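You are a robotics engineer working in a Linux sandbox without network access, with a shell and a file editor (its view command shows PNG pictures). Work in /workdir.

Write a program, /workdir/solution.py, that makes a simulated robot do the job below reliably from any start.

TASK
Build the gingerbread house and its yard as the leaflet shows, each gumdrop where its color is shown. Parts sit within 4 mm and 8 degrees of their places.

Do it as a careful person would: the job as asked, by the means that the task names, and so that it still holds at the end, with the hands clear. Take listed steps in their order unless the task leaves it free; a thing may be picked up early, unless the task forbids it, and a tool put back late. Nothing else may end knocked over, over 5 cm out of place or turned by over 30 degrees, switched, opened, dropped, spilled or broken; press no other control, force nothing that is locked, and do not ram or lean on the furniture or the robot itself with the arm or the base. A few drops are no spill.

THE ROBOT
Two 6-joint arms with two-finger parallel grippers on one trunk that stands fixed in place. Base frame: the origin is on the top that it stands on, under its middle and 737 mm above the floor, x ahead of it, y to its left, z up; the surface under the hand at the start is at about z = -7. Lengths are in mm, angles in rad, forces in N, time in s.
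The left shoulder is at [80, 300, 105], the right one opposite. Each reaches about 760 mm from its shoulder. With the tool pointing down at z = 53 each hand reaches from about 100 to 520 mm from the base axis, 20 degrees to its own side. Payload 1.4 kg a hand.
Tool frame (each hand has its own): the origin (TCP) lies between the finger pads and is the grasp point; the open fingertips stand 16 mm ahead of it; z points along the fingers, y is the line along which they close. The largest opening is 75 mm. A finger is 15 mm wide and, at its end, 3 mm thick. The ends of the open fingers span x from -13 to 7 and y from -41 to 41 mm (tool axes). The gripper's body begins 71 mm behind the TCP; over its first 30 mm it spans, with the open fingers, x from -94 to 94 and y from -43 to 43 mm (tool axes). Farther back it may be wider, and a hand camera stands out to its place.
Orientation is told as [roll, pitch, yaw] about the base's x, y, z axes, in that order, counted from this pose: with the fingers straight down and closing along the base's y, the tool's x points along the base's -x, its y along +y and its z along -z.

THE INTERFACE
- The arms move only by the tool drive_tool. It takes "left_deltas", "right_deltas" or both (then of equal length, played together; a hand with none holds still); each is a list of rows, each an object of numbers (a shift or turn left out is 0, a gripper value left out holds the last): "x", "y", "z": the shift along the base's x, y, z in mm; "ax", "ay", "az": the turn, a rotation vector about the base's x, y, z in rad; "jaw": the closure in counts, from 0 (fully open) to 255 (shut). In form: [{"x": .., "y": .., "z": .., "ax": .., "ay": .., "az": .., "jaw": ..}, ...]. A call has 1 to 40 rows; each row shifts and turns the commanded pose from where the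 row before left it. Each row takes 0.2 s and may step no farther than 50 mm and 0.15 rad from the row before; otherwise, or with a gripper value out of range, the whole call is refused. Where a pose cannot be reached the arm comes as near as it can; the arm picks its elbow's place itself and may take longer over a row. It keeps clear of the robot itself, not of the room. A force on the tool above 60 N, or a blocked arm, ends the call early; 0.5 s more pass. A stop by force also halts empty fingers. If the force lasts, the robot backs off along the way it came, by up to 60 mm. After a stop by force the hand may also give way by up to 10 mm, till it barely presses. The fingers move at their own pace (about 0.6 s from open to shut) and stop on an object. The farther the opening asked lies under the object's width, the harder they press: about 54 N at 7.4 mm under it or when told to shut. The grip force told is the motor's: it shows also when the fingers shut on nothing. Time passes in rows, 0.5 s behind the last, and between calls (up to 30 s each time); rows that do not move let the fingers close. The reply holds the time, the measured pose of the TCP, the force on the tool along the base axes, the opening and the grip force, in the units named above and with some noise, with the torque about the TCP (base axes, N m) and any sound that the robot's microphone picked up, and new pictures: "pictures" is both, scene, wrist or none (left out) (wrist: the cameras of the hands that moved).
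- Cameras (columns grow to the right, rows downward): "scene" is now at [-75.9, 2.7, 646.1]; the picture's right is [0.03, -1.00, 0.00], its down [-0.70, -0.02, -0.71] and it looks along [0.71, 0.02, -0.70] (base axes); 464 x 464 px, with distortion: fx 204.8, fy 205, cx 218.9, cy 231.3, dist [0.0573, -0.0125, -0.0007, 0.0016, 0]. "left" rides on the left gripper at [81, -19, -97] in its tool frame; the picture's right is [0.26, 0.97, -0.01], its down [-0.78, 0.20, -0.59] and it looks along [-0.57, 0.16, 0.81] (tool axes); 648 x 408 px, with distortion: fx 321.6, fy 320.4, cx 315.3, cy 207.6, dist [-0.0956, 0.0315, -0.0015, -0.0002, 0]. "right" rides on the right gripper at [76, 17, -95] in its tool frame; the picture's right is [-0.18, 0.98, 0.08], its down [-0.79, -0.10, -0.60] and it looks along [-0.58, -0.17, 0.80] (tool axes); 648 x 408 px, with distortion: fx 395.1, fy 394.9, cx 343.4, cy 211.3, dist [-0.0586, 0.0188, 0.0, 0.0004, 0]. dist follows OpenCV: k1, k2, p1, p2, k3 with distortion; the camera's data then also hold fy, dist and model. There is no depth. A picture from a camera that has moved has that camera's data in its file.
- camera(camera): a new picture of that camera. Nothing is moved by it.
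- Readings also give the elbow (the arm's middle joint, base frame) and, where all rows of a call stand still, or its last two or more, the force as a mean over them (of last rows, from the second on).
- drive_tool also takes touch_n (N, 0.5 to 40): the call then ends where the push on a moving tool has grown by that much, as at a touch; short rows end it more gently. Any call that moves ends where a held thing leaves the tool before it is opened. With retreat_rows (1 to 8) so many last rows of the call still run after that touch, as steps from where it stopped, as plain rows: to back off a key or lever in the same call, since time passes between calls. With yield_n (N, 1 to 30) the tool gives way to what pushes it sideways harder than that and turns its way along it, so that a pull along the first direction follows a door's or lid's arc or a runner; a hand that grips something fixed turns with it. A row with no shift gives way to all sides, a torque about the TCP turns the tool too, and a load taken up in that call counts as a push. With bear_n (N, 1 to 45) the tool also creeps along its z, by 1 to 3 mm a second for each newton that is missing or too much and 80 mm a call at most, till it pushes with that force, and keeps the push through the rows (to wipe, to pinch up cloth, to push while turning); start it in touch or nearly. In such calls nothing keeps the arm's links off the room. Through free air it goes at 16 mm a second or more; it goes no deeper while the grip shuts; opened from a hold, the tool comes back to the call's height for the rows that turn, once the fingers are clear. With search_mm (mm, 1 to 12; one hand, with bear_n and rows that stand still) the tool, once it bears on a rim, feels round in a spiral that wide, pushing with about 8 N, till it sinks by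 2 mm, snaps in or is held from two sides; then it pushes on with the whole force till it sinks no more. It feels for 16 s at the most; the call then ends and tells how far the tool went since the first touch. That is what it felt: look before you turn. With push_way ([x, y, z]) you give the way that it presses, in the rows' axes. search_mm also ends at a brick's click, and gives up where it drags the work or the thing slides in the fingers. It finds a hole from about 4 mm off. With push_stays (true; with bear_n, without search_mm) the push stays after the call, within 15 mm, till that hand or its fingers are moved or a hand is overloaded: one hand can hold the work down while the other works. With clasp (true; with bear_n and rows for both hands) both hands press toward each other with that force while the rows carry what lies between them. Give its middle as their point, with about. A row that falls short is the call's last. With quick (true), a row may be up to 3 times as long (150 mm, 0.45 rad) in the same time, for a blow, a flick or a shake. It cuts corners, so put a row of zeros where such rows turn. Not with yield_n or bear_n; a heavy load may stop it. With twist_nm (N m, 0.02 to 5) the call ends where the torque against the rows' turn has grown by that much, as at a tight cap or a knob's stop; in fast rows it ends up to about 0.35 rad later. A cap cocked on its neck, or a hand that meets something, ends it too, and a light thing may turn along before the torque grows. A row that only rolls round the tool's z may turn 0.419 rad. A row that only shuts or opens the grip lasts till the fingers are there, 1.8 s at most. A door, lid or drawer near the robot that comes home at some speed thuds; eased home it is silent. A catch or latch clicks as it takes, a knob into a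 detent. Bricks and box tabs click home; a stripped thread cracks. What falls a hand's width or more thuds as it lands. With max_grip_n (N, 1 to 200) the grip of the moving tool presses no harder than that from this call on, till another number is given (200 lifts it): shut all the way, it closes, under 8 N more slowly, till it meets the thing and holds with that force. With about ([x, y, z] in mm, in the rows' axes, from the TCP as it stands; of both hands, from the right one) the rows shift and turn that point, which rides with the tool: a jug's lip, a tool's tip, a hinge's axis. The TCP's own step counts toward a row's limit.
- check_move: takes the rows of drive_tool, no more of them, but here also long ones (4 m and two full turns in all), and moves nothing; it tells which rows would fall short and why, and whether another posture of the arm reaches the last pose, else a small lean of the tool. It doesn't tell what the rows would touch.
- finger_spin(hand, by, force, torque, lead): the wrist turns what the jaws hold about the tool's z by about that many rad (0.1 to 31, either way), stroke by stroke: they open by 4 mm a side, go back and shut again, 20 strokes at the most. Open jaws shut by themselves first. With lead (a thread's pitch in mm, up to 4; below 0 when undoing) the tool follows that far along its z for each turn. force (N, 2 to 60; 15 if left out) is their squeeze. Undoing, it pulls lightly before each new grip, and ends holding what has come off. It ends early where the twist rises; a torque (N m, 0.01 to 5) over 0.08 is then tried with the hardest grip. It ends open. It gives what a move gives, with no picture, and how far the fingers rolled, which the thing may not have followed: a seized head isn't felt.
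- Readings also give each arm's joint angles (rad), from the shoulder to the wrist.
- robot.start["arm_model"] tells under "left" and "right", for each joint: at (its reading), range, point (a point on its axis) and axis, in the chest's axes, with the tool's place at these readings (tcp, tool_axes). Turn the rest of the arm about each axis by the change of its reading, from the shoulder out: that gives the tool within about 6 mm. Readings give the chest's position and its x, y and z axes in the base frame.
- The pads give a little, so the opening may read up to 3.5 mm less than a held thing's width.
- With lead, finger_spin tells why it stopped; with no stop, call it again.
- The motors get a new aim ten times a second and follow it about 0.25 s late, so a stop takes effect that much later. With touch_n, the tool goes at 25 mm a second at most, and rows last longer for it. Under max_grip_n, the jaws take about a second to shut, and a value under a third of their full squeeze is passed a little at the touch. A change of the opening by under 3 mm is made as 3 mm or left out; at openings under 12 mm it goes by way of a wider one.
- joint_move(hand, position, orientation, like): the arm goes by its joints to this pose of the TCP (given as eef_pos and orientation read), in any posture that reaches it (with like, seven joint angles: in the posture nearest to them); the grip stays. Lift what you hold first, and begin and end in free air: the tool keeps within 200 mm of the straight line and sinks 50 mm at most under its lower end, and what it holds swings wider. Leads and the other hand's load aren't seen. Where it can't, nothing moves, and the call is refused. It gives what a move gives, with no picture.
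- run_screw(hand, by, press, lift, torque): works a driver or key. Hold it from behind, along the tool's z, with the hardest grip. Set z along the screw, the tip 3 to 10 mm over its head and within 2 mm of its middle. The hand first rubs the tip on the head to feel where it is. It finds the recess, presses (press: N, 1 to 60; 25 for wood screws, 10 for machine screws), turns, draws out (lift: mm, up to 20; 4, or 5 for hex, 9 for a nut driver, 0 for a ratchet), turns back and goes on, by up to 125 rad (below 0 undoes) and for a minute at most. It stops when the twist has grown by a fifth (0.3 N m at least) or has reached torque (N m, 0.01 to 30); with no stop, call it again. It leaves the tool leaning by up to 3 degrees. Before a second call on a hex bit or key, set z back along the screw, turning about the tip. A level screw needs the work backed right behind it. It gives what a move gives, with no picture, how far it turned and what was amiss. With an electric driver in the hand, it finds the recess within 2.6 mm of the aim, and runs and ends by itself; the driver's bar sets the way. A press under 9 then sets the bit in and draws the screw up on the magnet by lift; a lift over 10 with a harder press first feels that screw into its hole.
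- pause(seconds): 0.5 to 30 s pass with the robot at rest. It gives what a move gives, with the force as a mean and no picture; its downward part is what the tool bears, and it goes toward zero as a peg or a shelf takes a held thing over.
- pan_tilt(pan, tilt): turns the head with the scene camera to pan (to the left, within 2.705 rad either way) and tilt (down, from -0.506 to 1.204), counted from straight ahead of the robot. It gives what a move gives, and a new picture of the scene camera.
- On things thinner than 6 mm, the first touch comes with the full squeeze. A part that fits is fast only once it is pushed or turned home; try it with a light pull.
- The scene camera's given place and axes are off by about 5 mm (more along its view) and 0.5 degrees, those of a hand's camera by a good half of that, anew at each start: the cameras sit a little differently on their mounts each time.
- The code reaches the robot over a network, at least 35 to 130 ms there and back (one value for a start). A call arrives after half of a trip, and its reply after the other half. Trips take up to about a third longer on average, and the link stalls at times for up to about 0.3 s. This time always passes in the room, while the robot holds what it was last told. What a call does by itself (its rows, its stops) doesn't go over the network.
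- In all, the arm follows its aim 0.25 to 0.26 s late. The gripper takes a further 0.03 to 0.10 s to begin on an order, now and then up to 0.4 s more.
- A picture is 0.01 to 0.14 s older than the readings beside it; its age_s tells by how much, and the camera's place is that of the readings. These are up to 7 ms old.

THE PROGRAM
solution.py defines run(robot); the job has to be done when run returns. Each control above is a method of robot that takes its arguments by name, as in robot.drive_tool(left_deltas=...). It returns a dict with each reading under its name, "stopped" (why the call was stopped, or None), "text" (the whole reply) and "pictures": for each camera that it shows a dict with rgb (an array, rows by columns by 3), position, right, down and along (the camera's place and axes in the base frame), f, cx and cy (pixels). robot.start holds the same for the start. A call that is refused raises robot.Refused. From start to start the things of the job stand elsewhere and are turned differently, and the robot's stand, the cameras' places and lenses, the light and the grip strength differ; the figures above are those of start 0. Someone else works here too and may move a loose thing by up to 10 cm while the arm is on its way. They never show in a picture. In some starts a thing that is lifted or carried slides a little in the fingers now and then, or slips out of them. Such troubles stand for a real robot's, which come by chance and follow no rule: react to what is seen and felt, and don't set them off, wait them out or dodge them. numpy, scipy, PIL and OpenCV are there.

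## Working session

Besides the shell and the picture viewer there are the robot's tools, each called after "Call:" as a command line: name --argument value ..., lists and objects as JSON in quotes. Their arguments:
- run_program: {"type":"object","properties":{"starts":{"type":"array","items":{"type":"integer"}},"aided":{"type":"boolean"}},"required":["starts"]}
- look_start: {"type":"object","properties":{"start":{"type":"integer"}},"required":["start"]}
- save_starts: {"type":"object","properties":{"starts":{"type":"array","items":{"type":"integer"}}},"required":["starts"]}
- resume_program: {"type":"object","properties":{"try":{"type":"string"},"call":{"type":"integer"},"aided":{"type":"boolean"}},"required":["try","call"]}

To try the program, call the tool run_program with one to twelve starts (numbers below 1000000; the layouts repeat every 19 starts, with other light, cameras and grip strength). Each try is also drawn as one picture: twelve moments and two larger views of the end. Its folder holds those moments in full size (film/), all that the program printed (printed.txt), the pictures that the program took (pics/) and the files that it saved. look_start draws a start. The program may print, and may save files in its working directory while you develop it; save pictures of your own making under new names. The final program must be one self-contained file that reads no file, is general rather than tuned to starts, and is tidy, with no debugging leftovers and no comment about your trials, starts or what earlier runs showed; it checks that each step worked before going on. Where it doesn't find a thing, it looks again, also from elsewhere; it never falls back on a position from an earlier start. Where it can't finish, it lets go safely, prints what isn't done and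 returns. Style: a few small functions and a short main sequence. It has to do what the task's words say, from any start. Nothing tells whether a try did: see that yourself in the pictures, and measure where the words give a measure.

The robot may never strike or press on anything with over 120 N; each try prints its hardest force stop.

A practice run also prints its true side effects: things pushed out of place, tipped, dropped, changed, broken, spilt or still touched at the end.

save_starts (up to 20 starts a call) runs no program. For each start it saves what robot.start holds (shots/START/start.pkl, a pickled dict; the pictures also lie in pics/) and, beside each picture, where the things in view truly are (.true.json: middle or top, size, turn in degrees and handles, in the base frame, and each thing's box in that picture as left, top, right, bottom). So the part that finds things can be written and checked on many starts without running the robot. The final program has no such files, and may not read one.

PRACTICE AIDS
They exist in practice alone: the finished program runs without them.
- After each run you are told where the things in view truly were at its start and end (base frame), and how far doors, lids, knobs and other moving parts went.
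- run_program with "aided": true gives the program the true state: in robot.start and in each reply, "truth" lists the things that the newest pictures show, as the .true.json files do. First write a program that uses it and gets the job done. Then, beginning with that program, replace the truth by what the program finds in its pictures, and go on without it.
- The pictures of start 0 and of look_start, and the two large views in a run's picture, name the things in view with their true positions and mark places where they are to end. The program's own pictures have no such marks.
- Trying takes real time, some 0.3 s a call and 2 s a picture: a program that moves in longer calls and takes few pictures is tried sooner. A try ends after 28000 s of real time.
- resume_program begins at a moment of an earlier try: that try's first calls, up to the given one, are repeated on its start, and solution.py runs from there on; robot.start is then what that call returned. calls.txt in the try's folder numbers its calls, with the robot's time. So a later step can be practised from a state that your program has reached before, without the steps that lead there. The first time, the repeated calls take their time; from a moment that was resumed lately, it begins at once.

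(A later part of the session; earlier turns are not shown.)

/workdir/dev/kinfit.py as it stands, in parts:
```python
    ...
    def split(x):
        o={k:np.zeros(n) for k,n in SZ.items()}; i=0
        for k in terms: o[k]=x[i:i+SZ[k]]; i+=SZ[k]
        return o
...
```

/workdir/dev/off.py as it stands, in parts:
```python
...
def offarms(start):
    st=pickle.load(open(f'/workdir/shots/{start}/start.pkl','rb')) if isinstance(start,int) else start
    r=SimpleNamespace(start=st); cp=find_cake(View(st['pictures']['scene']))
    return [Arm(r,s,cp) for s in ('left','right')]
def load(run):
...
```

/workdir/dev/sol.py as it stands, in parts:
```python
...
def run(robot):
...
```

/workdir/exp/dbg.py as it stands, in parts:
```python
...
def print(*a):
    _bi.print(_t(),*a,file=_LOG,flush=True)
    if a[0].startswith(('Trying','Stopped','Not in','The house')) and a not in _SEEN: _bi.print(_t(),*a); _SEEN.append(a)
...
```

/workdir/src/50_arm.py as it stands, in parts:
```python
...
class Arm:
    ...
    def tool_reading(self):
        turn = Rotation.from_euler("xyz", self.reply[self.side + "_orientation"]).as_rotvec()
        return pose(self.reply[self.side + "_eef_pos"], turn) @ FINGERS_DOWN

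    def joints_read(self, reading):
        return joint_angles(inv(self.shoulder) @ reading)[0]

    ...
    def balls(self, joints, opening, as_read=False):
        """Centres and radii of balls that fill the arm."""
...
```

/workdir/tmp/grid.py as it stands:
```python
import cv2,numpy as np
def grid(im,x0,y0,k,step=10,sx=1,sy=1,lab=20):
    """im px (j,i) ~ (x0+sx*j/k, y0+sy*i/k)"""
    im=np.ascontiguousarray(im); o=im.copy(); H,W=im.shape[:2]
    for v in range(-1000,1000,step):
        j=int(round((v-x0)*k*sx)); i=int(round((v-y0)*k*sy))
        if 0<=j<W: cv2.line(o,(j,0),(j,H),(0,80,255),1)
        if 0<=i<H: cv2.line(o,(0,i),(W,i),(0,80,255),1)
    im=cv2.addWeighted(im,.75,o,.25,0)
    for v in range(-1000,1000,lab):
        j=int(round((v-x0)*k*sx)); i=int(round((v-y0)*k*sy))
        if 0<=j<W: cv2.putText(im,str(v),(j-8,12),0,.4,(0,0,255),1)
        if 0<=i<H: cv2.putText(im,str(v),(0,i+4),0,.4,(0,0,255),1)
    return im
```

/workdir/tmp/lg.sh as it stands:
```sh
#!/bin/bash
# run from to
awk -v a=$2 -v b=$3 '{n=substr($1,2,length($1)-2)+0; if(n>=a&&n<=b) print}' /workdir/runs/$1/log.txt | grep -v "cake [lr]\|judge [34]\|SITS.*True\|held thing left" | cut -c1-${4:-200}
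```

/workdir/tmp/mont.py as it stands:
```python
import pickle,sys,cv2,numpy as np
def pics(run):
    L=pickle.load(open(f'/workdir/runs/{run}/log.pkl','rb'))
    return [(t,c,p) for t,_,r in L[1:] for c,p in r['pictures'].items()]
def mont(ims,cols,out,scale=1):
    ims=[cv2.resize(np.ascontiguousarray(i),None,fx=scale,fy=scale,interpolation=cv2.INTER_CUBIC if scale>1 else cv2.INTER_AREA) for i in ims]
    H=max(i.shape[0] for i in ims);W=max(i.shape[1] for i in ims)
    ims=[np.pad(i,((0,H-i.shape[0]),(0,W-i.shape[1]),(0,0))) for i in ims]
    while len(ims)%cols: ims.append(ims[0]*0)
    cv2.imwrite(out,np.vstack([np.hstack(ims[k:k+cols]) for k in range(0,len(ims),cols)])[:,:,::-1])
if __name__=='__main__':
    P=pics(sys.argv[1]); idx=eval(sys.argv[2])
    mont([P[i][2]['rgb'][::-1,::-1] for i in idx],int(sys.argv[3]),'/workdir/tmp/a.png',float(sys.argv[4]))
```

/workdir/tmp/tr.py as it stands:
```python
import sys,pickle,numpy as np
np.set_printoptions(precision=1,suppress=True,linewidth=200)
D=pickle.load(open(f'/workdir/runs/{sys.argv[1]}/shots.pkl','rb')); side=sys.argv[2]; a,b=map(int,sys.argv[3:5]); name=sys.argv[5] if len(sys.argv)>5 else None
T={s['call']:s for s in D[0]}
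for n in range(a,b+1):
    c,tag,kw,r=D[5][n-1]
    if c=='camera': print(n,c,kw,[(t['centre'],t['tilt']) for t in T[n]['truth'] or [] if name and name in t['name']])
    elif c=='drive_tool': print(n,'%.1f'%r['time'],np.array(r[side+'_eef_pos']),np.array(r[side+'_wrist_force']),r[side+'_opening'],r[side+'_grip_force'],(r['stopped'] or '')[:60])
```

Call:
run_program --starts '[53,119,120,123,124,128,111,112]'

```text
start 53: the program ran to its end; ended at 2287 s after 1209 calls; force stops 0; side effects: none; picture: runs/049_start53/film.png
truly, at the start (base frame, mm): gingerbread gable middle [342.0, 237.0, 60.0], turned 92.0 degrees; gingerbread wall middle [226.0, 221.0, 38.0], turned 91.0 degrees; gingerbread fence middle [382.0, 339.0, 22.0], turned 84.0 degrees; gingerbread roof middle [248.0, -241.0, 24.0], turned 79.0 degrees; gingerbread gable middle [405.0, 231.0, 60.0], turned 86.0 degrees; gingerbread wall middle [293.0, 221.0, 38.0], turned 91.0 degrees; gingerbread fence middle [406.0, 359.0, 22.0], turned 84.0 degrees; gingerbread tree middle [307.0, 354.0, 41.0], turned 82.0 degrees; gingerbread roof middle [337.0, -231.0, 24.0], turned 90.0 degrees; chocolate ridge middle [414.0, -243.0, 19.0], turned 100.0 degrees; wafer chimney middle [459.0, -180.0, 27.0], turned -161.0 degrees; green gumdrop middle [176.0, -255.0, 15.0], turned -75.0 degrees; purple gumdrop middle [364.0, -453.0, 4.0], turned 156.0 degrees; marzipan pumpkin middle [435.0, -401.0, 19.0], turned 143.0 degrees; pastry work board middle [324.0, -11.0, 7.0], turned -89.0 degrees; iced cake board middle [290.0, -11.0, 14.0], turned -89.0 degrees
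truly, at the end (base frame, mm): gingerbread gable middle [279.0, -11.0, 68.0], turned 91.0 degrees; gingerbread wall middle [319.0, 28.0, 46.0], turned -180.0 degrees; gingerbread fence middle [201.0, 68.0, 29.0], turned -90.0 degrees; gingerbread tree middle [320.0, -111.0, 49.0], turned 91.0 degrees; gingerbread roof middle [321.0, -50.0, 97.0], turned 0.0 degrees; gingerbread gable middle [360.0, -10.0, 68.0], turned 91.0 degrees; gingerbread wall middle [320.0, -50.0, 46.0], turned -180.0 degrees; gingerbread fence middle [202.0, -91.0, 29.0], turned -89.0 degrees; gingerbread tree middle [319.0, 90.0, 49.0], turned -89.0 degrees; gingerbread roof middle [321.0, 29.0, 97.0], turned -180.0 degrees; chocolate ridge middle [320.0, -11.0, 115.0], turned -180.0 degrees; wafer chimney middle [321.0, -11.0, 129.0], turned -131.0 degrees; red gumdrop middle [241.0, 8.0, 23.0], turned 7.0 degrees; green gumdrop middle [243.0, -31.0, 23.0], turned 145.0 degrees; yellow gumdrop middle [205.0, 6.0, 23.0], turned -164.0 degrees; purple gumdrop middle [206.0, -31.0, 23.0], turned 31.0 degrees
[1209] The house and its yard are built.

start 119: the program ran to its end; ended at 1993 s after 1152 calls; force stops 0; side effects: none; picture: runs/049_start119/film.png
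truly, at the start (base frame, mm): gingerbread gable middle [410.0, 200.0, 62.0], turned 93.0 degrees; gingerbread wall middle [279.0, 193.0, 41.0], turned 93.0 degrees; gingerbread fence middle [401.0, 345.0, 25.0], turned 95.0 degrees; gingerbread tree middle [294.0, 324.0, 44.0], turned -99.0 degrees; gingerbread roof middle [303.0, -260.0, 27.0], turned -85.0 degrees; gingerbread gable middle [462.0, 199.0, 62.0], turned 96.0 degrees; gingerbread wall middle [345.0, 196.0, 41.0], turned 93.0 degrees; gingerbread fence middle [453.0, 332.0, 25.0], turned 98.0 degrees; gingerbread tree middle [337.0, 327.0, 44.0], turned 93.0 degrees; gingerbread roof middle [380.0, -262.0, 27.0], turned 98.0 degrees; chocolate ridge middle [478.0, -243.0, 23.0], turned 87.0 degrees; wafer chimney middle [511.0, -288.0, 30.0], turned -120.0 degrees; green gumdrop middle [306.0, -462.0, 6.0], turned 15.0 degrees; yellow gumdrop middle [541.0, -103.0, 19.0], turned 178.0 degrees; purple gumdrop middle [501.0, -169.0, 19.0], turned -57.0 degrees; marzipan pumpkin middle [439.0, -344.0, 23.0], turned -20.0 degrees
truly, at the end (base frame, mm): gingerbread gable middle [420.0, -24.0, 69.0], turned 94.0 degrees; gingerbread wall middle [378.0, 12.0, 48.0], turned -177.0 degrees; gingerbread fence middle [262.0, 43.0, 33.0], turned -87.0 degrees; gingerbread tree middle [386.0, -123.0, 51.0], turned -87.0 degrees; gingerbread roof middle [383.0, -64.0, 98.0], turned -177.0 degrees; gingerbread gable middle [341.0, -28.0, 69.0], turned 94.0 degrees; gingerbread wall middle [383.0, -63.0, 48.0], turned -177.0 degrees; gingerbread fence middle [271.0, -109.0, 33.0], turned 93.0 degrees; gingerbread tree middle [375.0, 70.0, 51.0], turned -87.0 degrees; gingerbread roof middle [379.0, 12.0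, 98.0], turned -177.0 degrees; chocolate ridge middle [380.0, -25.0, 115.0], turned 3.0 degrees; wafer chimney middle [380.0, -24.0, 128.0], turned -73.0 degrees; red gumdrop middle [304.0, -12.0, 26.0], turned -59.0 degrees; green gumdrop middle [307.0, -50.0, 26.0], turned -95.0 degrees; yellow gumdrop middle [269.0, -13.0, 26.0], turned -114.0 degrees; purple gumdrop middle [272.0, -50.0, 26.0], turned -56.0 degrees
[595] Trying again: the fence slipped out of the fingers.
[1152] The house and its yard are built.

start 120: the program ran to its end; ended at 4048 s after 1646 calls; force stops 0; side effects: ginger yellow is still touched; picture: runs/049_start120/film.png
truly, at the start (base frame, mm): gingerbread gable middle [333.0, 216.0, 56.0], turned 90.0 degrees; gingerbread wall middle [214.0, 206.0, 34.0], turned -88.0 degrees; gingerbread fence middle [328.0, 342.0, 18.0], turned 89.0 degrees; gingerbread tree middle [213.0, 340.0, 37.0], turned 91.0 degrees; gingerbread roof middle [234.0, -250.0, 20.0], turned 98.0 degrees; gingerbread gable middle [433.0, 201.0, 56.0], turned 96.0 degrees; gingerbread wall middle [281.0, 207.0, 34.0], turned 91.0 degrees; gingerbread fence middle [414.0, 342.0, 18.0], turned 88.0 degrees; gingerbread tree middle [294.0, 328.0, 37.0], turned 99.0 degrees; gingerbread roof middle [319.0, -236.0, 20.0], turned 98.0 degrees; chocolate ridge middle [384.0, -253.0, 15.0], turned 87.0 degrees; wafer chimney middle [175.0, -246.0, 23.0], turned -81.0 degrees; red gumdrop middle [488.0, -395.0, -1.0], turned -90.0 degrees; yellow gumdrop middle [453.0, -165.0, 12.0], turned 102.0 degrees; purple gumdrop middle [425.0, -249.0, 12.0], turned 40.0 degrees; marzipan pumpkin middle [164.0, -460.0, 4.0], turned 144.0 degrees
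truly, at the end (base frame, mm): gingerbread gable middle [267.0, -23.0, 63.0], turned 91.0 degrees; gingerbread wall middle [307.0, 16.0, 42.0], turned 0.0 degrees; gingerbread fence middle [190.0, 55.0, 25.0], turned -90.0 degrees; gingerbread tree middle [309.0, -122.0, 45.0], turned 91.0 degrees; gingerbread roof middle [308.0, -61.0, 92.0], turned 1.0 degrees; gingerbread gable middle [348.0, -22.0, 63.0], turned 91.0 degrees; gingerbread wall middle [308.0, -61.0, 42.0], turned 0.0 degrees; gingerbread fence middle [191.0, -102.0, 25.0], turned -89.0 degrees; gingerbread tree middle [307.0, 77.0, 45.0], turned 91.0 degrees; gingerbread roof middle [307.0, 17.0, 92.0], turned -179.0 degrees; chocolate ridge middle [308.0, -23.0, 110.0], turned 1.0 degrees; wafer chimney middle [309.0, -22.0, 124.0], turned -90.0 degrees; red gumdrop middle [231.0, -5.0, 19.0], turned -30.0 degrees; green gumdrop middle [231.0, -42.0, 19.0], turned 20.0 degrees; yellow gumdrop middle [326.0, -342.0, 269.0], turned -170.0 degrees; purple gumdrop middle [425.0, -249.0, 12.0], turned 40.0 degrees
[972] Trying again: the yellow gumdrop slipped out of the fingers.
[1645] Stopped: the yellow gumdrop doesn't get to its place.
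[1646] Not in place: yellow gumdrop, purple gumdrop.

start 123: the program ran to its end; ended at 2833 s after 1391 calls; force stops 0; side effects: none; picture: runs/049_start123/film.png
truly, at the start (base frame, mm): gingerbread gable middle [450.0, 278.0, 60.0], turned 84.0 degrees; gingerbread wall middle [329.0, 284.0, 39.0], turned 83.0 degrees; gingerbread fence middle [484.0, 406.0, 22.0], turned 99.0 degrees; gingerbread tree middle [354.0, 423.0, 42.0], turned 70.0 degrees; gingerbread roof middle [275.0, -144.0, 25.0], turned 89.0 degrees; gingerbread gable middle [516.0, 271.0, 60.0], turned 84.0 degrees; gingerbread wall middle [363.0, 290.0, 39.0], turned 85.0 degrees; gingerbread fence middle [531.0, 403.0, 22.0], turned 84.0 degrees; gingerbread tree middle [397.0, 409.0, 42.0], turned 80.0 degrees; gingerbread roof middle [360.0, -151.0, 25.0], turned 73.0 degrees; chocolate ridge middle [446.0, -163.0, 20.0], turned -124.0 degrees; wafer chimney middle [365.0, -251.0, 28.0], turned 99.0 degrees; red gumdrop middle [515.0, -151.0, 16.0], turned -157.0 degrees; green gumdrop middle [194.0, -82.0, 3.0], turned -100.0 degrees; yellow gumdrop middle [427.0, -353.0, 16.0], turned 66.0 degrees; purple gumdrop middle [484.0, -273.0, 16.0], turned -121.0 degrees
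truly, at the end (base frame, mm): gingerbread gable middle [422.0, 51.0, 68.0], turned -96.0 degrees; gingerbread wall middle [378.0, 17.0, 46.0], turned -7.0 degrees; gingerbread fence middle [276.0, 146.0, 30.0], turned 83.0 degrees; gingerbread tree middle [372.0, -43.0, 49.0], turned -96.0 degrees; gingerbread roof middle [378.0, 17.0, 97.0], turned -7.0 degrees; gingerbread gable middle [342.0, 60.0, 68.0], turned 84.0 degrees; gingerbread wall middle [386.0, 93.0, 46.0], turned -7.0 degrees; gingerbread fence middle [259.0, -9.0, 30.0], turned -96.0 degrees; gingerbread tree middle [393.0, 153.0, 49.0], turned -96.0 degrees; gingerbread roof middle [387.0, 94.0, 97.0], turned 173.0 degrees; chocolate ridge middle [382.0, 56.0, 114.0], turned 174.0 degrees; wafer chimney middle [383.0, 56.0, 128.0], turned 118.0 degrees; red gumdrop middle [308.0, 84.0, 24.0], turned 109.0 degrees; green gumdrop middle [304.0, 45.0, 24.0], turned 166.0 degrees; yellow gumdrop middle [272.0, 88.0, 24.0], turned 154.0 degrees; purple gumdrop middle [268.0, 49.0, 24.0], turned -73.0 degrees
[149] Trying again: no hand can take the gable to its place.
[777] Trying again: the right arm has no free way.
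[1391] The house and its yard are built.

start 124: the program ran to its end; ended at 1218 s after 654 calls; force stops 0; side effects: ginger tree0 is still touched; picture: runs/049_start124/film.png
truly, at the start (base frame, mm): gingerbread gable middle [333.0, 244.0, 61.0], turned 90.0 degrees; gingerbread wall middle [217.0, 252.0, 39.0], turned 92.0 degrees; gingerbread fence middle [335.0, 387.0, 22.0], turned 90.0 degrees; gingerbread roof middle [234.0, -200.0, 24.0], turned 96.0 degrees; gingerbread gable middle [423.0, 258.0, 61.0], turned 92.0 degrees; gingerbread wall middle [286.0, 254.0, 39.0], turned 92.0 degrees; gingerbread fence middle [402.0, 397.0, 22.0], turned 105.0 degrees; gingerbread tree middle [301.0, 377.0, 42.0], turned 95.0 degrees; gingerbread roof middle [329.0, -212.0, 24.0], turned 99.0 degrees; chocolate ridge middle [415.0, -205.0, 19.0], turned -95.0 degrees; wafer chimney middle [342.0, -396.0, 27.0], turned -5.0 degrees; red gumdrop middle [233.0, -366.0, 16.0], turned -127.0 degrees; yellow gumdrop middle [152.0, -191.0, 2.0], turned -73.0 degrees; purple gumdrop middle [460.0, -324.0, 16.0], turned -60.0 degrees; marzipan pumpkin middle [444.0, -356.0, 19.0], turned 158.0 degrees; pastry work board middle [322.0, 19.0, 7.0], turned -88.0 degrees
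truly, at the end (base frame, mm): gingerbread gable middle [358.0, 20.0, 69.0], turned 92.0 degrees; gingerbread fence middle [194.0, 96.0, 30.0], turned -89.0 degrees; gingerbread tree middle [200.0, 380.0, 62.0], turned 92.0 degrees; gingerbread roof middle [318.0, -21.0, 99.0], turned 2.0 degrees; gingerbread roof middle [315.0, 59.0, 99.0], turned -178.0 degrees; chocolate ridge middle [318.0, 19.0, 117.0], turned -178.0 degrees; wafer chimney middle [318.0, 20.0, 131.0], turned 64.0 degrees; red gumdrop middle [233.0, -366.0, 16.0], turned -127.0 degrees; green gumdrop middle [189.0, -376.0, 16.0], turned 99.0 degrees; purple gumdrop middle [460.0, -324.0, 16.0], turned -60.0 degrees; marzipan pumpkin middle [444.0, -356.0, 19.0], turned 158.0 degrees; iced cake board middle [287.0, 18.0, 14.0], turned -88.0 degrees; pastry work board middle [322.0, 19.0, 7.0], turned -88.0 degrees
[638] Trying again: the right arm was stopped on its way.
CRASH

start 128: the program ran to its end; ended at 1863 s after 975 calls; force stops 0; side effects: none; picture: runs/049_start128/film.png
truly, at the start (base frame, mm): gingerbread gable middle [385.0, 214.0, 58.0], turned 83.0 degrees; gingerbread wall middle [280.0, 217.0, 36.0], turned 85.0 degrees; gingerbread fence middle [390.0, 345.0, 20.0], turned 66.0 degrees; gingerbread tree middle [299.0, 342.0, 39.0], turned -103.0 degrees; gingerbread roof middle [217.0, -257.0, 22.0], turned 96.0 degrees; gingerbread gable middle [468.0, 196.0, 58.0], turned 84.0 degrees; gingerbread wall middle [317.0, 204.0, 36.0], turned 88.0 degrees; gingerbread fence middle [502.0, 318.0, 20.0], turned 98.0 degrees; gingerbread tree middle [330.0, 337.0, 39.0], turned 97.0 degrees; gingerbread roof middle [307.0, -238.0, 22.0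], turned 102.0 degrees; chocolate ridge middle [395.0, -258.0, 17.0], turned -96.0 degrees; green gumdrop middle [442.0, -123.0, 13.0], turned -112.0 degrees; yellow gumdrop middle [425.0, -417.0, 13.0], turned 21.0 degrees; purple gumdrop middle [372.0, -466.0, 2.0], turned 24.0 degrees; marzipan pumpkin middle [436.0, -158.0, 17.0], turned 11.0 degrees; pastry work board middle [340.0, -24.0, 5.0], turned -96.0 degrees
truly, at the end (base frame, mm): gingerbread gable middle [376.0, -28.0, 66.0], turned 85.0 degrees; gingerbread wall middle [338.0, 14.0, 44.0], turned 174.0 degrees; gingerbread fence middle [225.0, 66.0, 27.0], turned -96.0 degrees; gingerbread tree middle [326.0, -124.0, 47.0], turned 84.0 degrees; gingerbread roof middle [330.0, -63.0, 95.0], turned 175.0 degrees; gingerbread gable middle [295.0, -20.0, 66.0], turned 85.0 degrees; gingerbread wall middle [332.0, -63.0, 44.0], turned 174.0 degrees; gingerbread fence middle [210.0, -92.0, 27.0], turned -96.0 degrees; gingerbread tree middle [345.0, 76.0, 47.0], turned -96.0 degrees; gingerbread roof middle [340.0, 15.0, 95.0], turned 175.0 degrees; chocolate ridge middle [337.0, -24.0, 113.0], turned 174.0 degrees; wafer chimney middle [337.0, -23.0, 127.0], turned 170.0 degrees; red gumdrop middle [259.0, 3.0, 21.0], turned -39.0 degrees; green gumdrop middle [257.0, -35.0, 21.0], turned 122.0 degrees; yellow gumdrop middle [223.0, 7.0, 21.0], turned 37.0 degrees; purple gumdrop middle [219.0, -32.0, 21.0], turned -117.0 degrees
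[975] The house and its yard are built.

start 111: the program ran to its end; ended at 1913 s after 989 calls; force stops 0; side effects: none; picture: runs/049_start111/film.png
truly, at the start (base frame, mm): gingerbread gable middle [380.0, 245.0, 63.0], turned 96.0 degrees; gingerbread wall middle [246.0, 231.0, 41.0], turned 96.0 degrees; gingerbread fence middle [386.0, 370.0, 25.0], turned 91.0 degrees; gingerbread tree middle [250.0, 351.0, 44.0], turned 82.0 degrees; gingerbread roof middle [295.0, -214.0, 27.0], turned 101.0 degrees; gingerbread gable middle [429.0, 239.0, 63.0], turned 114.0 degrees; gingerbread wall middle [313.0, 238.0, 41.0], turned 96.0 degrees; gingerbread fence middle [415.0, 404.0, 25.0], turned 102.0 degrees; gingerbread tree middle [281.0, 363.0, 44.0], turned 87.0 degrees; gingerbread roof middle [390.0, -205.0, 27.0], turned 91.0 degrees; chocolate ridge middle [468.0, -207.0, 22.0], turned -84.0 degrees; wafer chimney middle [544.0, -308.0, 30.0], turned 170.0 degrees; red gumdrop middle [514.0, -107.0, 19.0], turned -128.0 degrees; green gumdrop middle [276.0, -351.0, 19.0], turned -88.0 degrees; purple gumdrop middle [396.0, -431.0, 7.0], turned -130.0 degrees; marzipan pumpkin middle [565.0, -212.0, 11.0], turned 166.0 degrees
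truly, at the end (base frame, mm): gingerbread gable middle [321.0, 6.0, 71.0], turned 96.0 degrees; gingerbread wall middle [358.0, 49.0, 49.0], turned -174.0 degrees; gingerbread fence middle [236.0, 76.0, 33.0], turned 96.0 degrees; gingerbread tree middle [351.0, 109.0, 52.0], turned -84.0 degrees; gingerbread roof middle [366.0, -29.0, 100.0], turned 6.0 degrees; gingerbread gable middle [402.0, 14.0, 71.0], turned 96.0 degrees; gingerbread wall middle [366.0, -29.0, 49.0], turned -174.0 degrees; gingerbread fence middle [253.0, -82.0, 33.0], turned 96.0 degrees; gingerbread tree middle [373.0, -89.0, 52.0], turned -84.0 degrees; gingerbread roof middle [360.0, 49.0, 100.0], turned -174.0 degrees; chocolate ridge middle [363.0, 11.0, 118.0], turned -173.0 degrees; wafer chimney middle [363.0, 11.0, 132.0], turned -137.0 degrees; yellow gumdrop middle [246.0, 17.0, 26.0], turned -73.0 degrees; marzipan pumpkin middle [299.0, -77.0, 30.0], turned -156.0 degrees; iced cake board middle [333.0, 7.0, 17.0], turned -84.0 degrees; pastry work board middle [367.0, 10.0, 10.0], turned -84.0 degrees
[865] Trying again: the yellow gumdrop isn't where it was.
[989] The house and its yard are built.

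start 112: the program ran to its end; ended at 1885 s after 1038 calls; force stops 0; side effects: none; picture: runs/049_start112/film.png
truly, at the start (base frame, mm): gingerbread gable middle [390.0, 181.0, 55.0], turned -90.0 degrees; gingerbread wall middle [274.0, 180.0, 34.0], turned -87.0 degrees; gingerbread fence middle [392.0, 323.0, 18.0], turned -91.0 degrees; gingerbread tree middle [276.0, 311.0, 37.0], turned 94.0 degrees; gingerbread roof middle [236.0, -267.0, 21.0], turned 90.0 degrees; gingerbread gable middle [455.0, 180.0, 55.0], turned -90.0 degrees; gingerbread wall middle [325.0, 182.0, 34.0], turned 89.0 degrees; gingerbread fence middle [476.0, 307.0, 18.0], turned 93.0 degrees; gingerbread tree middle [327.0, 313.0, 37.0], turned 89.0 degrees; gingerbread roof middle [330.0, -258.0, 21.0], turned -87.0 degrees; chocolate ridge middle [424.0, -247.0, 16.0], turned 96.0 degrees; red gumdrop middle [464.0, -402.0, 12.0], turned -99.0 degrees; green gumdrop middle [380.0, -329.0, 12.0], turned 63.0 degrees; yellow gumdrop middle [457.0, -452.0, 12.0], turned -92.0 degrees; purple gumdrop middle [485.0, -252.0, 12.0], turned 65.0 degrees; marzipan pumpkin middle [403.0, -374.0, 16.0], turned -23.0 degrees
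truly, at the end (base frame, mm): gingerbread gable middle [383.0, -41.0, 63.0], turned -91.0 degrees; gingerbread wall middle [344.0, -4.0, 42.0], turned -1.0 degrees; gingerbread fence middle [232.0, 38.0, 26.0], turned -91.0 degrees; gingerbread tree middle [342.0, -138.0, 45.0], turned 89.0 degrees; gingerbread roof middle [342.0, -78.0, 91.0], turned 179.0 degrees; gingerbread gable middle [305.0, -40.0, 63.0], turned -91.0 degrees; gingerbread wall middle [343.0, -78.0, 42.0], turned 179.0 degrees; gingerbread fence middle [229.0, -115.0, 26.0], turned 89.0 degrees; gingerbread tree middle [345.0, 55.0, 45.0], turned -91.0 degrees; gingerbread roof middle [345.0, -3.0, 91.0], turned -1.0 degrees; chocolate ridge middle [344.0, -39.0, 108.0], turned -1.0 degrees; wafer chimney middle [345.0, -39.0, 121.0], turned -37.0 degrees; red gumdrop middle [270.0, -21.0, 20.0], turned -17.0 degrees; green gumdrop middle [268.0, -58.0, 21.0], turned -29.0 degrees; yellow gumdrop middle [234.0, -21.0, 20.0], turned 120.0 degrees; purple gumdrop middle [234.0, -57.0, 20.0], turned -77.0 degrees
[1038] The house and its yard are built.
```

```bash
cd /workdir; awk '/^\[62[0-9]\]/{f=1} f' runs/049_start124/log.txt | cut -c1-420 | tail -42; echo ------; tmp/lg.sh 049_start120 940 1030 170 | grep -v "judge\|SITS" | head -40
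```

```text
  File "solution.py", line 1987, in g
    try: r=f(*a,**k)
           ~^^^^^^^^
  File "solution.py", line 1835, in put
    bench.travel(arm, arm.joints_for(lift @ end @ inv(arm.grip)))
    ~~~~~~~~~~~~^^^^^^^^^^^^^^^^^^^^^^^^^^^^^^^^^^^^^^^^^^^^^^^^^
  File "solution.py", line 1271, in travel
    raise Trouble(f"the {arm.side} arm was stopped on its way")
<run_path>.Trouble: the right arm was stopped on its way

During handling of the above exception, another exception occurred:

Traceback (most recent call last):
  File "solution.py", line 2045, in run
    try: globals().get('main',_run)(ROBOT)
         ~~~~~~~~~~~~~~~~~~~~~~~~~~^^^^^^^
  File "solution.py", line 1953, in run
    build(bench, plan)
    ~~~~~^^^^^^^^^^^^^
  File "solution.py", line 1939, in build
    review(bench, plan)
    ~~~~~~^^^^^^^^^^^^^
  File "solution.py", line 1987, in g
    try: r=f(*a,**k)
           ~^^^^^^^^
  File "solution.py", line 1917, in review
    found = Search(place.kind, views, bench.others(place.part)).judge(place.part.pose, SETTLED)
  File "solution.py", line 1995, in g
    r=f(*a,**k); after(r,*a); return r
  File "solution.py", line 855, in judge
    thing = fit_edges(self.shape, frame, views[:4], self.others, sigma, pose(middle[0]) if pads is None else pads)
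  File "solution.py", line 773, in fit_edges
    thing.fit = align(edges, pivot, sigma, spreads, [view.slack for view in views], thing.fit)
                ~~~~~^^^^^^^^^^^^^^^^^^^^^^^^^^^^^^^^^^^^^^^^^^^^^^^^^^^^^^^^^^^^^^^^^^^^^^^^^
  File "solution.py", line 674, in align
    slopes = np.vstack([np.einsum("nai,na->ni", view.slopes(points, pivot), normals) for view, points, normals, _ in edges])
ValueError: need at least one array to concatenate

[654] END pictures 149 cpu 133 time 1217.5
------
[945]    grip True w15.5 17.3/0.1 16.2/0.0 15.1/1.2
[953]    held 2 (-1.1 2.4 -1.0 | 4.0 0.2 0.1) q0.44 m0.52
[959]    held 2 (0.4 -1.8 1.1 | -0.2 -0.1 -0.0) q0.52 m0.62
[962]    held 2 (0.4 1.0 -1.1 | -0.2 -0.1 -0.0) q0.48 m0.49
[969]    held 2 (-0.3 1.0 -0.5 | 0.0 -0.0 0.0) q0.48 m0.51
[972]    lower 0.2,-0.1,5.0/-0
[972] Trying again: the yellow gumdrop slipped out of the fingers.
[994] INSPECT yellow gumdrop [-95.5  88.2  25. ] moved 71.5 tilt 92 q0.24 m0.57
[997] INSPECT yellow gumdrop [-92.1  89.4  19.2] moved 6.8 tilt 92 q0.23 m-0.01
```

```bash
cd /workdir && cat src/60_bench.py
```

```text
# ---------------------------------------------------------------- moving about and looking

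def viewpoints(count=12000):
    """Ways to look at a point: the hand's turn, the point's direction from the camera, a factor on the distance."""
    pitch, side, roll, farther = RANDOM.uniform((-1.5, -1.1, -2, -0.3), (0.4, 1.1, 2, 0.5), (count, 4)).T
    spots = RANDOM.choice(unit(grid((-0.38, 0.38), [-0.16], [1])), count)
    return turned(Y, pitch) @ turned(X, side) @ turned(Z, roll) @ FINGERS_DOWN, spots, np.exp(farther)


HAND_TURNS, SPOTS, FARTHER = viewpoints()
WAYS = (turned(Z, 2.4 * np.arange(150)) @ turned(Y, np.arccos(np.linspace(-1, 0, 150))))[:, :3, 2]

LOW_DETOURS = sorted(grid((0, -50, -100, -160), [0], (0, 20, 45, 75, 110, 150)), key=lambda shift: shift[2] - shift[0] / 5)


def stopovers(arm, start, goal):
    """Stops between two readings: none, then those that take a load low round the work, then ever higher ones."""
    ends = np.array([start, goal])
    yield ends[:0]
    for shift, shares in itertools.product(LOW_DETOURS[1:] if arm.held else (), ((0, 1), (0.2, 0.7), (0.5, 0.85))):
        tools = pose(shift) @ arm.frames(start + np.outer(shares, goal - start))[:, 6]
        if arm.reach(tools)[1].min() > 0.04:
            yield arm.joints_for(tools)
    for shares, scatter in ((grid(*[(0, 0.15, 0.35, 0.65, 1)] * 2)[1:], 0), (RANDOM.uniform(0, 1, (150, 2)), 0.15)):
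        for share in sorted(shares, key=sum):
            stops = ends + share[:, None] * ((0, -0.2, -0.25, -0.3, 0, 0) - ends) * (0, 1, 1, 1, 0.5, 0)
            yield RANDOM.normal(stops, scatter).clip(*JOINT_RANGE + [[0.02], [-0.02]])[share > 0]


class Bench:
    """The two arms and all that is known to stand round them."""

    def __init__(self, robot):
        cake_pose = find_cake(View(robot.start["pictures"]["scene"]))
        self.arms = [Arm(robot, side, cake_pose) for side in ("left", "right")]
        self.parts, self.avoided = [], []
        beads = [Thing(Balls(each[:, :3] + (each[0, 4] - each[0, 3]) * Z, each[:, 3])) for each in BEADS]
        self.fixtures = [Thing(Block(low, high)) for low, high in FIXTURES + RACKS + ROOM_WALLS]
        self.fixtures += [Thing(Block((-3, -240, -20), (150, 250, 330)), LEAFLET)] + beads
        self.cake = [self.fixtures[2]] + beads

    def rebase(self, shift):
        """Reckon everything from the cake board's new place, after it has slid with what stands on it."""
        for arm in self.arms:
            arm.base = sized(inv(shift), 1 / arm.per_mm) @ arm.base
        for thing in self.fixtures + [part for part in self.parts if ground(part.middle) < 0]:
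            if thing not in self.cake:
                thing.pose = inv(shift) @ thing.pose

    def other(self, arm):
        return self.arms[arm is self.arms[0]]

    def others(self, part):
        return [each for each in self.parts if each is not part]

    def scenery(self, part):
        """All that stands still while a part is moved."""
        return self.fixtures + self.avoided + self.others(part)

    @contextmanager
    def avoiding(self, things):
        """Keep clear of these things too, for a while."""
        self.avoided = things
        try:
            yield
        finally:
            self.avoided = []

    def gaps(self, arm, joints):
        """How near the arm comes to anything, itself included, at each of these readings."""
        (centres, radii), other = arm.body(joints), self.other(arm)
        things = self.scenery(arm.held) + [other.as_thing(other.joints, 1.3)]
        return np.minimum(clearance(things, centres[..., 3:, :], radii[3:]), arm.gap_to_robot(joints, arm.opening))

    def route(self, arm, start, goal):
        """The stops of a short way between two readings that keeps clear of everything."""
        for stops in stopovers(arm, start, goal):
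            way = np.r_[[start], stops, [goal]]
            path = np.vstack([np.linspace(a, b, int(abs(b - a).max() / 0.03) + 3) for a, b in zip(way, way[1:])])
            gaps, spots = self.gaps(arm, path), arm.frames(path)[:, 6, :3, 3]
            needed = (gaps[[0, -1]] - 2 + 0.1 * cdist(spots, spots[[0, -1]])).min(1).clip(max=20 if arm.held else 16)
            if (gaps >= needed).all():
                return way[1:]
        if start is arm.parked or goal is arm.parked:
            raise Trouble(f"the {arm.side} arm has no free way")
        return np.r_[self.route(arm, start, arm.parked), self.route(arm, arm.parked, goal)]

    def travel(self, arm, goal):
        arm.meant = goal
        for _ in range(2):
            if arm.swing_through(self.route(arm, arm.joints, goal), 0.6 if arm.held else 1):
                return arm.trim(0.3)
        raise Trouble(f"the {arm.side} arm was stopped on its way")

    def picture(self, arm):
        view = arm.picture()
        for corners in itertools.chain(*(each.hulls() for each in self.arms)):
            view.cover(corners)
        return view

    def viewpoint(self, arm, point, distance, dislike):
        """The readings from which to look at a point; dislike is a cost for each of the ways."""
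        turns = turned(Z, np.arctan2(*(point - arm.base[:3, 3] * arm.per_mm)[1::-1])) @ HAND_TURNS
        cameras = turns @ arm.mount
        ways = np.einsum("nij,nj->ni", cameras[:, :3, :3], SPOTS)
        joints, margin = arm.reach(pose(point - ways * distance * FARTHER[:, None] - cameras[:, :3, 3]) @ turns)
        costs = (dislike[(ways @ WAYS.T).argmax(1)] + abs(np.log(FARTHER))
                 + 0.03 * abs(joints - arm.joints).sum(1) + arm.reluctance(joints) + barred(margin < 0.06))
        best = cheapest(costs, lambda chosen: barred(self.gaps(arm, joints[chosen]) < 20))[0]
        if best is None:
            raise Trouble(f"the {arm.side} arm has no place to look from")
        return joints[best]

    def look(self, arm, point, distance, dislike):
        self.travel(arm, self.viewpoint(arm, point, distance, dislike))
        return self.picture(arm)

    def park(self, arm):
        if abs(arm.joints - arm.parked).max() > 0.1:
            self.travel(arm, arm.parked)

    def nearest_arm(self, point):
        """The arm that stands nearest to a point, with the other one out of its way."""
        arm = min(self.arms, key=lambda each: norm(each.base[:3, 3] * each.per_mm - point))
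        self.park(self.other(arm))
        return arm
```

```bash
cd /workdir && grep -n "STOP\|PLAN" runs/049_start124/log.txt | tail -22 | head -8 | cut -c1-520; python3 tmp/tr.py 049_start124 right 634 642 | cut -c1-130;  python3 tmp/tr.py 049_start124 left 634 642 | cut -c1-90; echo -----; tmp/lg.sh 049_start120 990 1646 130 | grep "INSPECT\|PLAN\|Trying\|grip\|lower" | head -36; python3 tmp/tr.py 049_start120 right 969 975 | cut -c1-130
```

```text
98:[523]   PLAN left cost 0.8 to [-88.7 -79.    0. ] hold [-0.   3.6 31.6] tilts 10 10
108:[572]   PLAN left cost 0.3 to [ 28.8 100.2   0. ] hold [-0.   4.5 45.7] tilts 20 20
118:[615]   PLAN right cost 2.7 to [  28.8 -100.2    0. ] hold [ 0.  10.4 60.9] tilts 60 60
121:[636]   STOP right None ['right hand out of reach, approached as far as the arm can: row 2 (row 2: the arm would meet the other arm; short by 5.0 mm and 0.0 rad)']
122:[637]   STOP right None ['right hand out of reach, approached as far as the arm can: row 1 (row 1: the arm would meet the other arm; short by 3.0 mm and 0.0 rad)']
123:[638]   STOP right None ['right hand out of reach, approached as far as the arm can: row 1 (row 1: the arm would meet the other arm; short by 4.0 mm and 0.0 rad)']
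125:[639]   STOP right None ['right hand out of reach, approached as far as the arm can: row 1 (row 1: the arm would meet the other arm; short by 3.0 mm and 0.017 rad)']
126:[640]   STOP right None ['right hand out of reach, approached as far as the arm can: row 4 (row 4: the arm would meet the other arm; short by 3.0 mm and 0.017 rad)']
634 1172.4 [196.  371.1  85.3] [-0.7 -2.4 -0.5] 5.5 9.3 
635 1173.6 [196.4 370.5  99.5] [-0.6  0.6 -0.2] 5.5 9.2 
636 1174.6 [196.7 369.8 100. ] [ 0.4  0.  -1.2] 5.5 8.9 
637 1178.7 [198.  370.  104.7] [-0.3  0.7  0.8] 5.5 8.8 
638 1182.8 [197.8 370.  104.4] [-0.2 -0.1  0. ] 5.5 9.1 
639 1185.8 [197.8 370.  104.4] [ 0.2 -0.7 -0.1] 5.5 8.9 
640 1189.2 [197.8 370.  104.4] [-1.1 -0.1  0.5] 5.5 8.6 
641 1190.9 [197.8 370.  104.4] [-0.2 -0.2  0. ] 5.5 9.4 
642 1192.3 [197.8 370.  104.4] [ 0.9  1.5 -0.2] 5.5 9.3 
634 1172.4 [318.7 340.5 277.9] [-0.1 -0.4 -0.2] 17.4 0.0 
635 1173.6 [318.7 340.5 277.9] [ 0.6 -0.2 -0.4] 17.4 0.0 
636 1174.6 [318.7 340.5 277.9] [-0.1  0.  -0.8] 17.4 0.1 
637 1178.7 [318.7 340.5 277.9] [-0.5 -0.1  0.4] 17.4 0.1 
638 1182.8 [318.7 340.5 277.9] [ 0.1 -0.4 -0.3] 17.4 0.1 
639 1185.8 [318.7 340.5 277.9] [ 0.6 -0.3 -0.5] 17.4 0.1 
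640 1189.2 [318.7 340.5 277.9] [ 0.3 -0.2 -0.4] 17.4 0.0 
641 1190.9 [318.7 340.5 277.9] [-0.2 -0.7  0. ] 17.4 0.0 
642 1192.3 [318.7 340.5 277.9] [0.3 0.  0. ] 17.4 0.1 
-----
[994] INSPECT yellow gumdrop [-95.5  88.2  25. ] moved 71.5 tilt 92 q0.24 m0.57
[997] INSPECT yellow gumdrop [-92.1  89.4  19.2] moved 6.8 tilt 92 q0.23 m-0.01
[1182] INSPECT yellow gumdrop [-113.6 -502.8   -3.4] moved 64.9 tilt 0 q0.41 m0.72
[1184] INSPECT yellow gumdrop [-168.5 -467.   -16.8] moved 66.9 tilt 92 q0.42 m0.72
[1186] INSPECT yellow gumdrop [-168.4 -468.1  -16.4] moved 1.2 tilt 92 q0.18 m-0.03
[1228] INSPECT yellow gumdrop [ 54.1 -64.5   8. ] moved 30.9 tilt 92 q0.16 m0.00
[1230] INSPECT yellow gumdrop [ 42.  -53.1  30.9] moved 48.1 tilt 121 q0.27 m0.00
[1396] INSPECT yellow gumdrop [183.6   5.1  12.4] moved 66.0 tilt 92 q0.25 m0.31
[1399] INSPECT yellow gumdrop [183.6   4.5  12.3] moved 0.6 tilt 92 q0.19 m-0.15
[1427] INSPECT yellow gumdrop [18.3 48.  15.8] moved 56.7 tilt 0 q0.10 m0.00
[1429] INSPECT yellow gumdrop [-13.5  32.9  15.4] moved 70.8 tilt 92 q0.18 m0.00
[1473] INSPECT yellow gumdrop [73.6 23.7 30.1] moved 67.4 tilt 91 q0.20 m-0.07
[1475] INSPECT yellow gumdrop [64.4  8.7 16.4] moved 84.7 tilt 92 q0.23 m0.00
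[1615] INSPECT yellow gumdrop [47.8 32.5 74.3] moved 55.8 tilt 116 q0.26 m0.00
[1617] INSPECT yellow gumdrop [ 44.2 -12.  102.2] moved 35.2 tilt 129 q0.19 m0.00
969 camera {'camera': 'left'} []
970 1843.3 [192.   -8.3  44.6] [ 0.1 -0.1  0.5] 15.1 1.0 
971 1844.5 [191.1  -7.8  41.9] [-0.2  0.  -0.1] 15.1 1.0 
972 1845.7 [190.6  -7.8  38.4] [-0.3 -0.8 -0.3] 15.1 0.3 
973 1851.7 [190.6  -7.8  38.4] [0.3 1.  0. ] 15.1 0.8 
974 1857.7 [ 319.  -339.2  280.4] [-0.5  0.1 -1.1] 15.1 0.6 
975 1861.1 [ 319.  -339.2  280.4] [-0.6  0.7 -0.6] 15.1 0.3 
```

```bash
cd /workdir && grep -h "STOP" runs/049_start124/log.txt | tail -12 | sed 's/hand out of reach, approached as far as the arm can//' | cut -c1-130; grep -c "other arm" runs/03[0-8]*/log.txt runs/04[89]*/log.txt | grep -v ":0"; sed -n 1,30p dev/off.py | cut -c1-170; cat src/75_goals.py
```

```text
[643]   STOP right None ['right : row 1 (row 1: the arm would meet the other arm; short by 4.0 mm and 0.017 rad)']
[644]   STOP right None ['right : row 1 (row 1: the arm would meet the other arm; short by 4.0 mm and 0.017 rad)']
[645]   STOP right None ['right : row 1 (row 1: the arm would meet the other arm; short by 6.0 mm and 0.017 rad)']
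[646]   STOP right None ['right : row 1 (row 1: the arm would meet the other arm; short by 6.0 mm and 0.017 rad)']
[647]   STOP right None ['right : row 1 (row 1: the arm would meet the other arm; short by 7.0 mm and 0.017 rad)']
[648]   STOP right None ['right : row 1 (row 1: the arm would meet the other arm; short by 6.0 mm and 0.017 rad)']
[649]   STOP right None ['right : row 1 (row 1: the arm would meet the other arm; short by 6.0 mm and 0.017 rad)']
[650]   STOP right None ['right : row 1 (row 1: the arm would meet the other arm; short by 6.0 mm and 0.017 rad)']
[651]   STOP right None ['right : row 1 (row 1: the arm would meet the other arm; short by 4.0 mm and 0.017 rad)']
[652]   STOP right None ['right : row 1 (row 1: the arm would meet the other arm; short by 5.0 mm and 0.017 rad)']
[653]   STOP right None ['right : row 1 (row 1: the arm would meet the other arm; short by 5.0 mm and 0.0 rad)']
[654]   STOP right None ['right : row 1 (row 1: the arm would meet the other arm; short by 4.0 mm and 0.0 rad)']
runs/048_start103/log.txt:1
runs/048_start110/log.txt:1
runs/049_start124/log.txt:19
import sys,pickle,time
sys.path[:0]=['/workdir/dev','/workdir/tmp']
import sol
from sol import *
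from mont import mont
np.set_printoptions(precision=2,suppress=True,linewidth=200)
def offarms(start):
    st=pickle.load(open(f'/workdir/shots/{start}/start.pkl','rb')) if isinstance(start,int) else start
    r=SimpleNamespace(start=st); cp=find_cake(View(st['pictures']['scene']))
    return [Arm(r,s,cp) for s in ('left','right')]
def load(run):
    D=pickle.load(open(f'/workdir/runs/{run}/shots.pkl','rb')); S,st,cal=D[:3]
    B=Bench(SimpleNamespace(start=st))
    for a,(sh,own,sg) in zip(B.arms,cal):
        a.adopt(sh,own); a.sightings=sg; a.reply=dict(a.reply)
    if len(D)>3:
        B.parts=parts_of(D[4])
    B.D=D; B.fixtures += B.arms[0].stand()+B.arms[1].stand()
    def V(i):
        s=S[i]; a=B.arms[s['side']=='right']; o=B.other(a)
        a.robot.camera=lambda camera:{'pictures':{camera:s['picture']}}
        a.reply[a.side+'_opening']=s['opening']; o.reply[o.side+'_opening']=s['oopen']; o.joints=s['ojoints']; o.play=a.play=0
        a.note=lambda r:None; a.joints=s['joints']
        return B.picture(a)
    for a in B.arms: learn_colours(a,[V(i) for i in tagged(S,'cake',a.side)])
    return B,S,V
def tagged(S,tag,side=None): return [i for i,s in enumerate(S) if s['tag']==tag and side in (None,s['side'])]
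from grid import grid as G
def rect(v,F,x0,x1,y0,y1,k,z=0,step=5,lab=10,gam=.7):
    """plane x-y of frame F, y up"""
def places(colours):
    """The places to be filled, in the leaflet's order; a place gets its part once that sits there."""
    def at(x, y, z=0.0):
        return pose((x, y, z))

    sides = (1, -1)
    goals = ([(GABLE, at(x, 0)) for x in GABLE_X]
             + [(WALL, at(HOUSE_X, side * 38.85) @ turned(Z, np.pi / 2)) for side in sides[::-1]]
             + [(ROOF, at(HOUSE_X, side * 32.6, 76) @ turned(X, side * np.radians(-42))) for side in sides]
             + [(RIDGE, pose(RIDGE_AT)), (CHIMNEY, at(HOUSE_X, 0, 93.6))]
             + [(kind, at(x, side * y)) for kind, (x, y) in ((FENCE, FENCE_AT), (TREE, TREE_AT)) for side in sides]
             + [(PUMPKIN, at(*PUMPKIN_AT))] + [(GUMDROPS[colour], at(*spot)) for colour, spot in zip(colours, GUMDROPS_AT)])
    return [SimpleNamespace(kind=kind, goal=goal, part=None, done=False, tries=0) for kind, goal in goals]
```

```bash
cd /workdir && cat > tmp/t70.py <<'E'
import sys; sys.path.insert(0,'/workdir/dev')
from off import *
import glob
rows=[]
for f in sorted(glob.glob('/workdir/runs/04[89]*/shots.pkl')):
    D=pickle.load(open(f,'rb')); arms=offarms(D[1]); run=f.split('/')[-2]
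    for n,(c,tag,k,r) in enumerate(D[5],1):
        if c!='drive_tool': continue
        bl='other arm' in r['text']
        if not bl and n%2: continue
        cs=[]
        for a in arms:
            a.reply=r; a.joints=a.joints_read(a.tool_reading()); cs.append(a.balls(a.joints,a.opening,as_read=True))
        d=cdist(cs[0][0],cs[1][0])-cs[0][1][:,None]-cs[1][1]; i,j=np.unravel_index(d.argmin(),d.shape)
        rows.append((run[4:],n,tag[:12],bl,round(d.min()),int(i),int(j),[abs(a.joints-a.parked).max()<0.1 for a in arms].count(True)))
seen=set()
for r in rows:
    if r[3] and r[0] not in seen: print(r); seen.add(r[0])
seen=set(); k=0
for r in sorted(rows,key=lambda r:r[4]):
    if not r[3] and (r[0],r[2]) not in seen and k<14: print(r); seen.add((r[0],r[2])); k+=1
print('parked'); seen=set(); k=0
for r in sorted(rows,key=lambda r:r[4]):
    if r[7] and (r[0],r[2]) not in seen and k<10: print(r); seen.add((r[0],r[2])); k+=1
E
OMP_NUM_THREADS=1 python3 tmp/t70.py; sed -n 50,56p src/70_plan.py; sed -n 124,175p src/70_plan.py
```

```text
('start103', 596, 'take tree', True, -19, 34, 15, 1)
('start110', 968, 'put yellow g', True, 44, 28, 6, 0)
('start124', 636, 'take tree', True, -11, 34, 15, 1)
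('start103', 592, 'take tree', False, -5, 34, 15, 1)
('start124', 628, 'take tree', False, 0, 34, 15, 1)
('start120', 632, 'take tree', False, 5, 34, 15, 1)
('start108', 322, 'take roof', False, 11, 15, 34, 1)
('start102', 294, 'take roof', False, 14, 15, 34, 1)
('start128', 332, 'take roof', False, 16, 15, 34, 1)
('start111', 610, 'put tree', False, 17, 28, 103, 0)
('start120', 704, 'put pumpkin', False, 17, 111, 34, 0)
('start119', 1136, 'put purple g', False, 18, 112, 111, 0)
('start111', 302, 'put wall', False, 20, 24, 116, 0)
('start128', 668, 'put tree', False, 20, 111, 96, 0)
('start103', 274, 'put wall', False, 22, 28, 38, 0)
('start108', 860, 'put green gu', False, 22, 28, 34, 0)
('start107', 436, 'put chimney', False, 24, 42, 31, 0)
parked
('start103', 596, 'take tree', True, -19, 34, 15, 1)
('start124', 637, 'put tree', True, -13, 34, 15, 1)
('start124', 639, 'cake', True, -13, 34, 15, 1)
('start124', 645, 'follow', True, -13, 34, 15, 1)
('start124', 647, 'check', True, -13, 34, 15, 1)
('start124', 636, 'take tree', True, -11, 34, 15, 1)
('start120', 632, 'take tree', False, 5, 34, 15, 1)
('start108', 322, 'take roof', False, 11, 15, 34, 1)
('start102', 294, 'take roof', False, 14, 15, 34, 1)
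('start128', 332, 'take roof', False, 16, 15, 34, 1)

class Site:
    """What it costs one arm to take hold of a part, or to let go of it, at one pose."""

    def __init__(self, bench, arm, part, frame):
        self.arm, self.holds, self.things = arm, HOLDS[part.shape], bench.scenery(part)
        self.frames, lifts = frame @ self.holds.symmetries, pose(np.outer(np.arange(25, 121, 5), Z))


def plan_move(bench, part, goal):
    """The next leg of a part's way: to its goal or, where that is awkward, to a spot where it can be taken anew.

    A gumdrop that lies is set down leaning, so that it tips onto its base. Where no whole way is found,
    a part is set down nearer to a stance, and the way goes on from how it then rests."""
    def sites(frame):
        return [Site(bench, arm, part, frame) for arm in bench.arms]

    def best_leg(starts, ends):
        return min(map(plan_leg, starts, ends), key=lambda leg: leg.cost)

    starts, ends, spots = sites(part.pose), sites(goal), stages(bench, part)
    stance = min(part.shape.stances[:2], key=lambda each: abs(each[2, 2] - part.pose[2, 2]))
    lies = stance[2, 2] < 0.5
    lean = pose(4 * Z, 0.5 * Y) if lies and part.shape in GUMDROPS.values() else np.eye(4)
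    # Detours: how the part is set down, how it then rests, where it goes next (if not to its goal), and a cost.
    detours = [(stage @ lean, stage, None, 0) for stage in spots[:30] if part.shape is not CHIMNEY]
    if lies:
        detours += [(stage @ stance, stage @ stance, stage @ lean if lean[2, 3] else None, 3) for stage in spots[:20]]
    best = best_leg(starts, ends)
    least = best.cost - 1
    for tried, (down, rest, onward, extra) in enumerate(detours):
        if least < 1.5 + 0.25 * tried:
            break
        middles = sites(rest)
        later = best_leg(middles, ends if onward is None else sites(onward)).cost + extra
        if later < least:
            first = best_leg(starts, middles if np.allclose(down, rest) else sites(down))
            if first.cost + later < least:
                best, least = first, first.cost + later
    for share, stage in zip(np.linspace(1, 0, 60), itertools.cycle(spots)):
        if np.isinf(best.cost):
            turn = pose(turn=RANDOM.normal(share * righting(part), 0.15))
            best = best_leg(starts, sites(stage @ grounded(part.shape, turn @ part.pose)))
    if np.isinf(best.cost):
        raise Trouble(f"no hand can take the {part.shape.name} to its place")
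    return best
```

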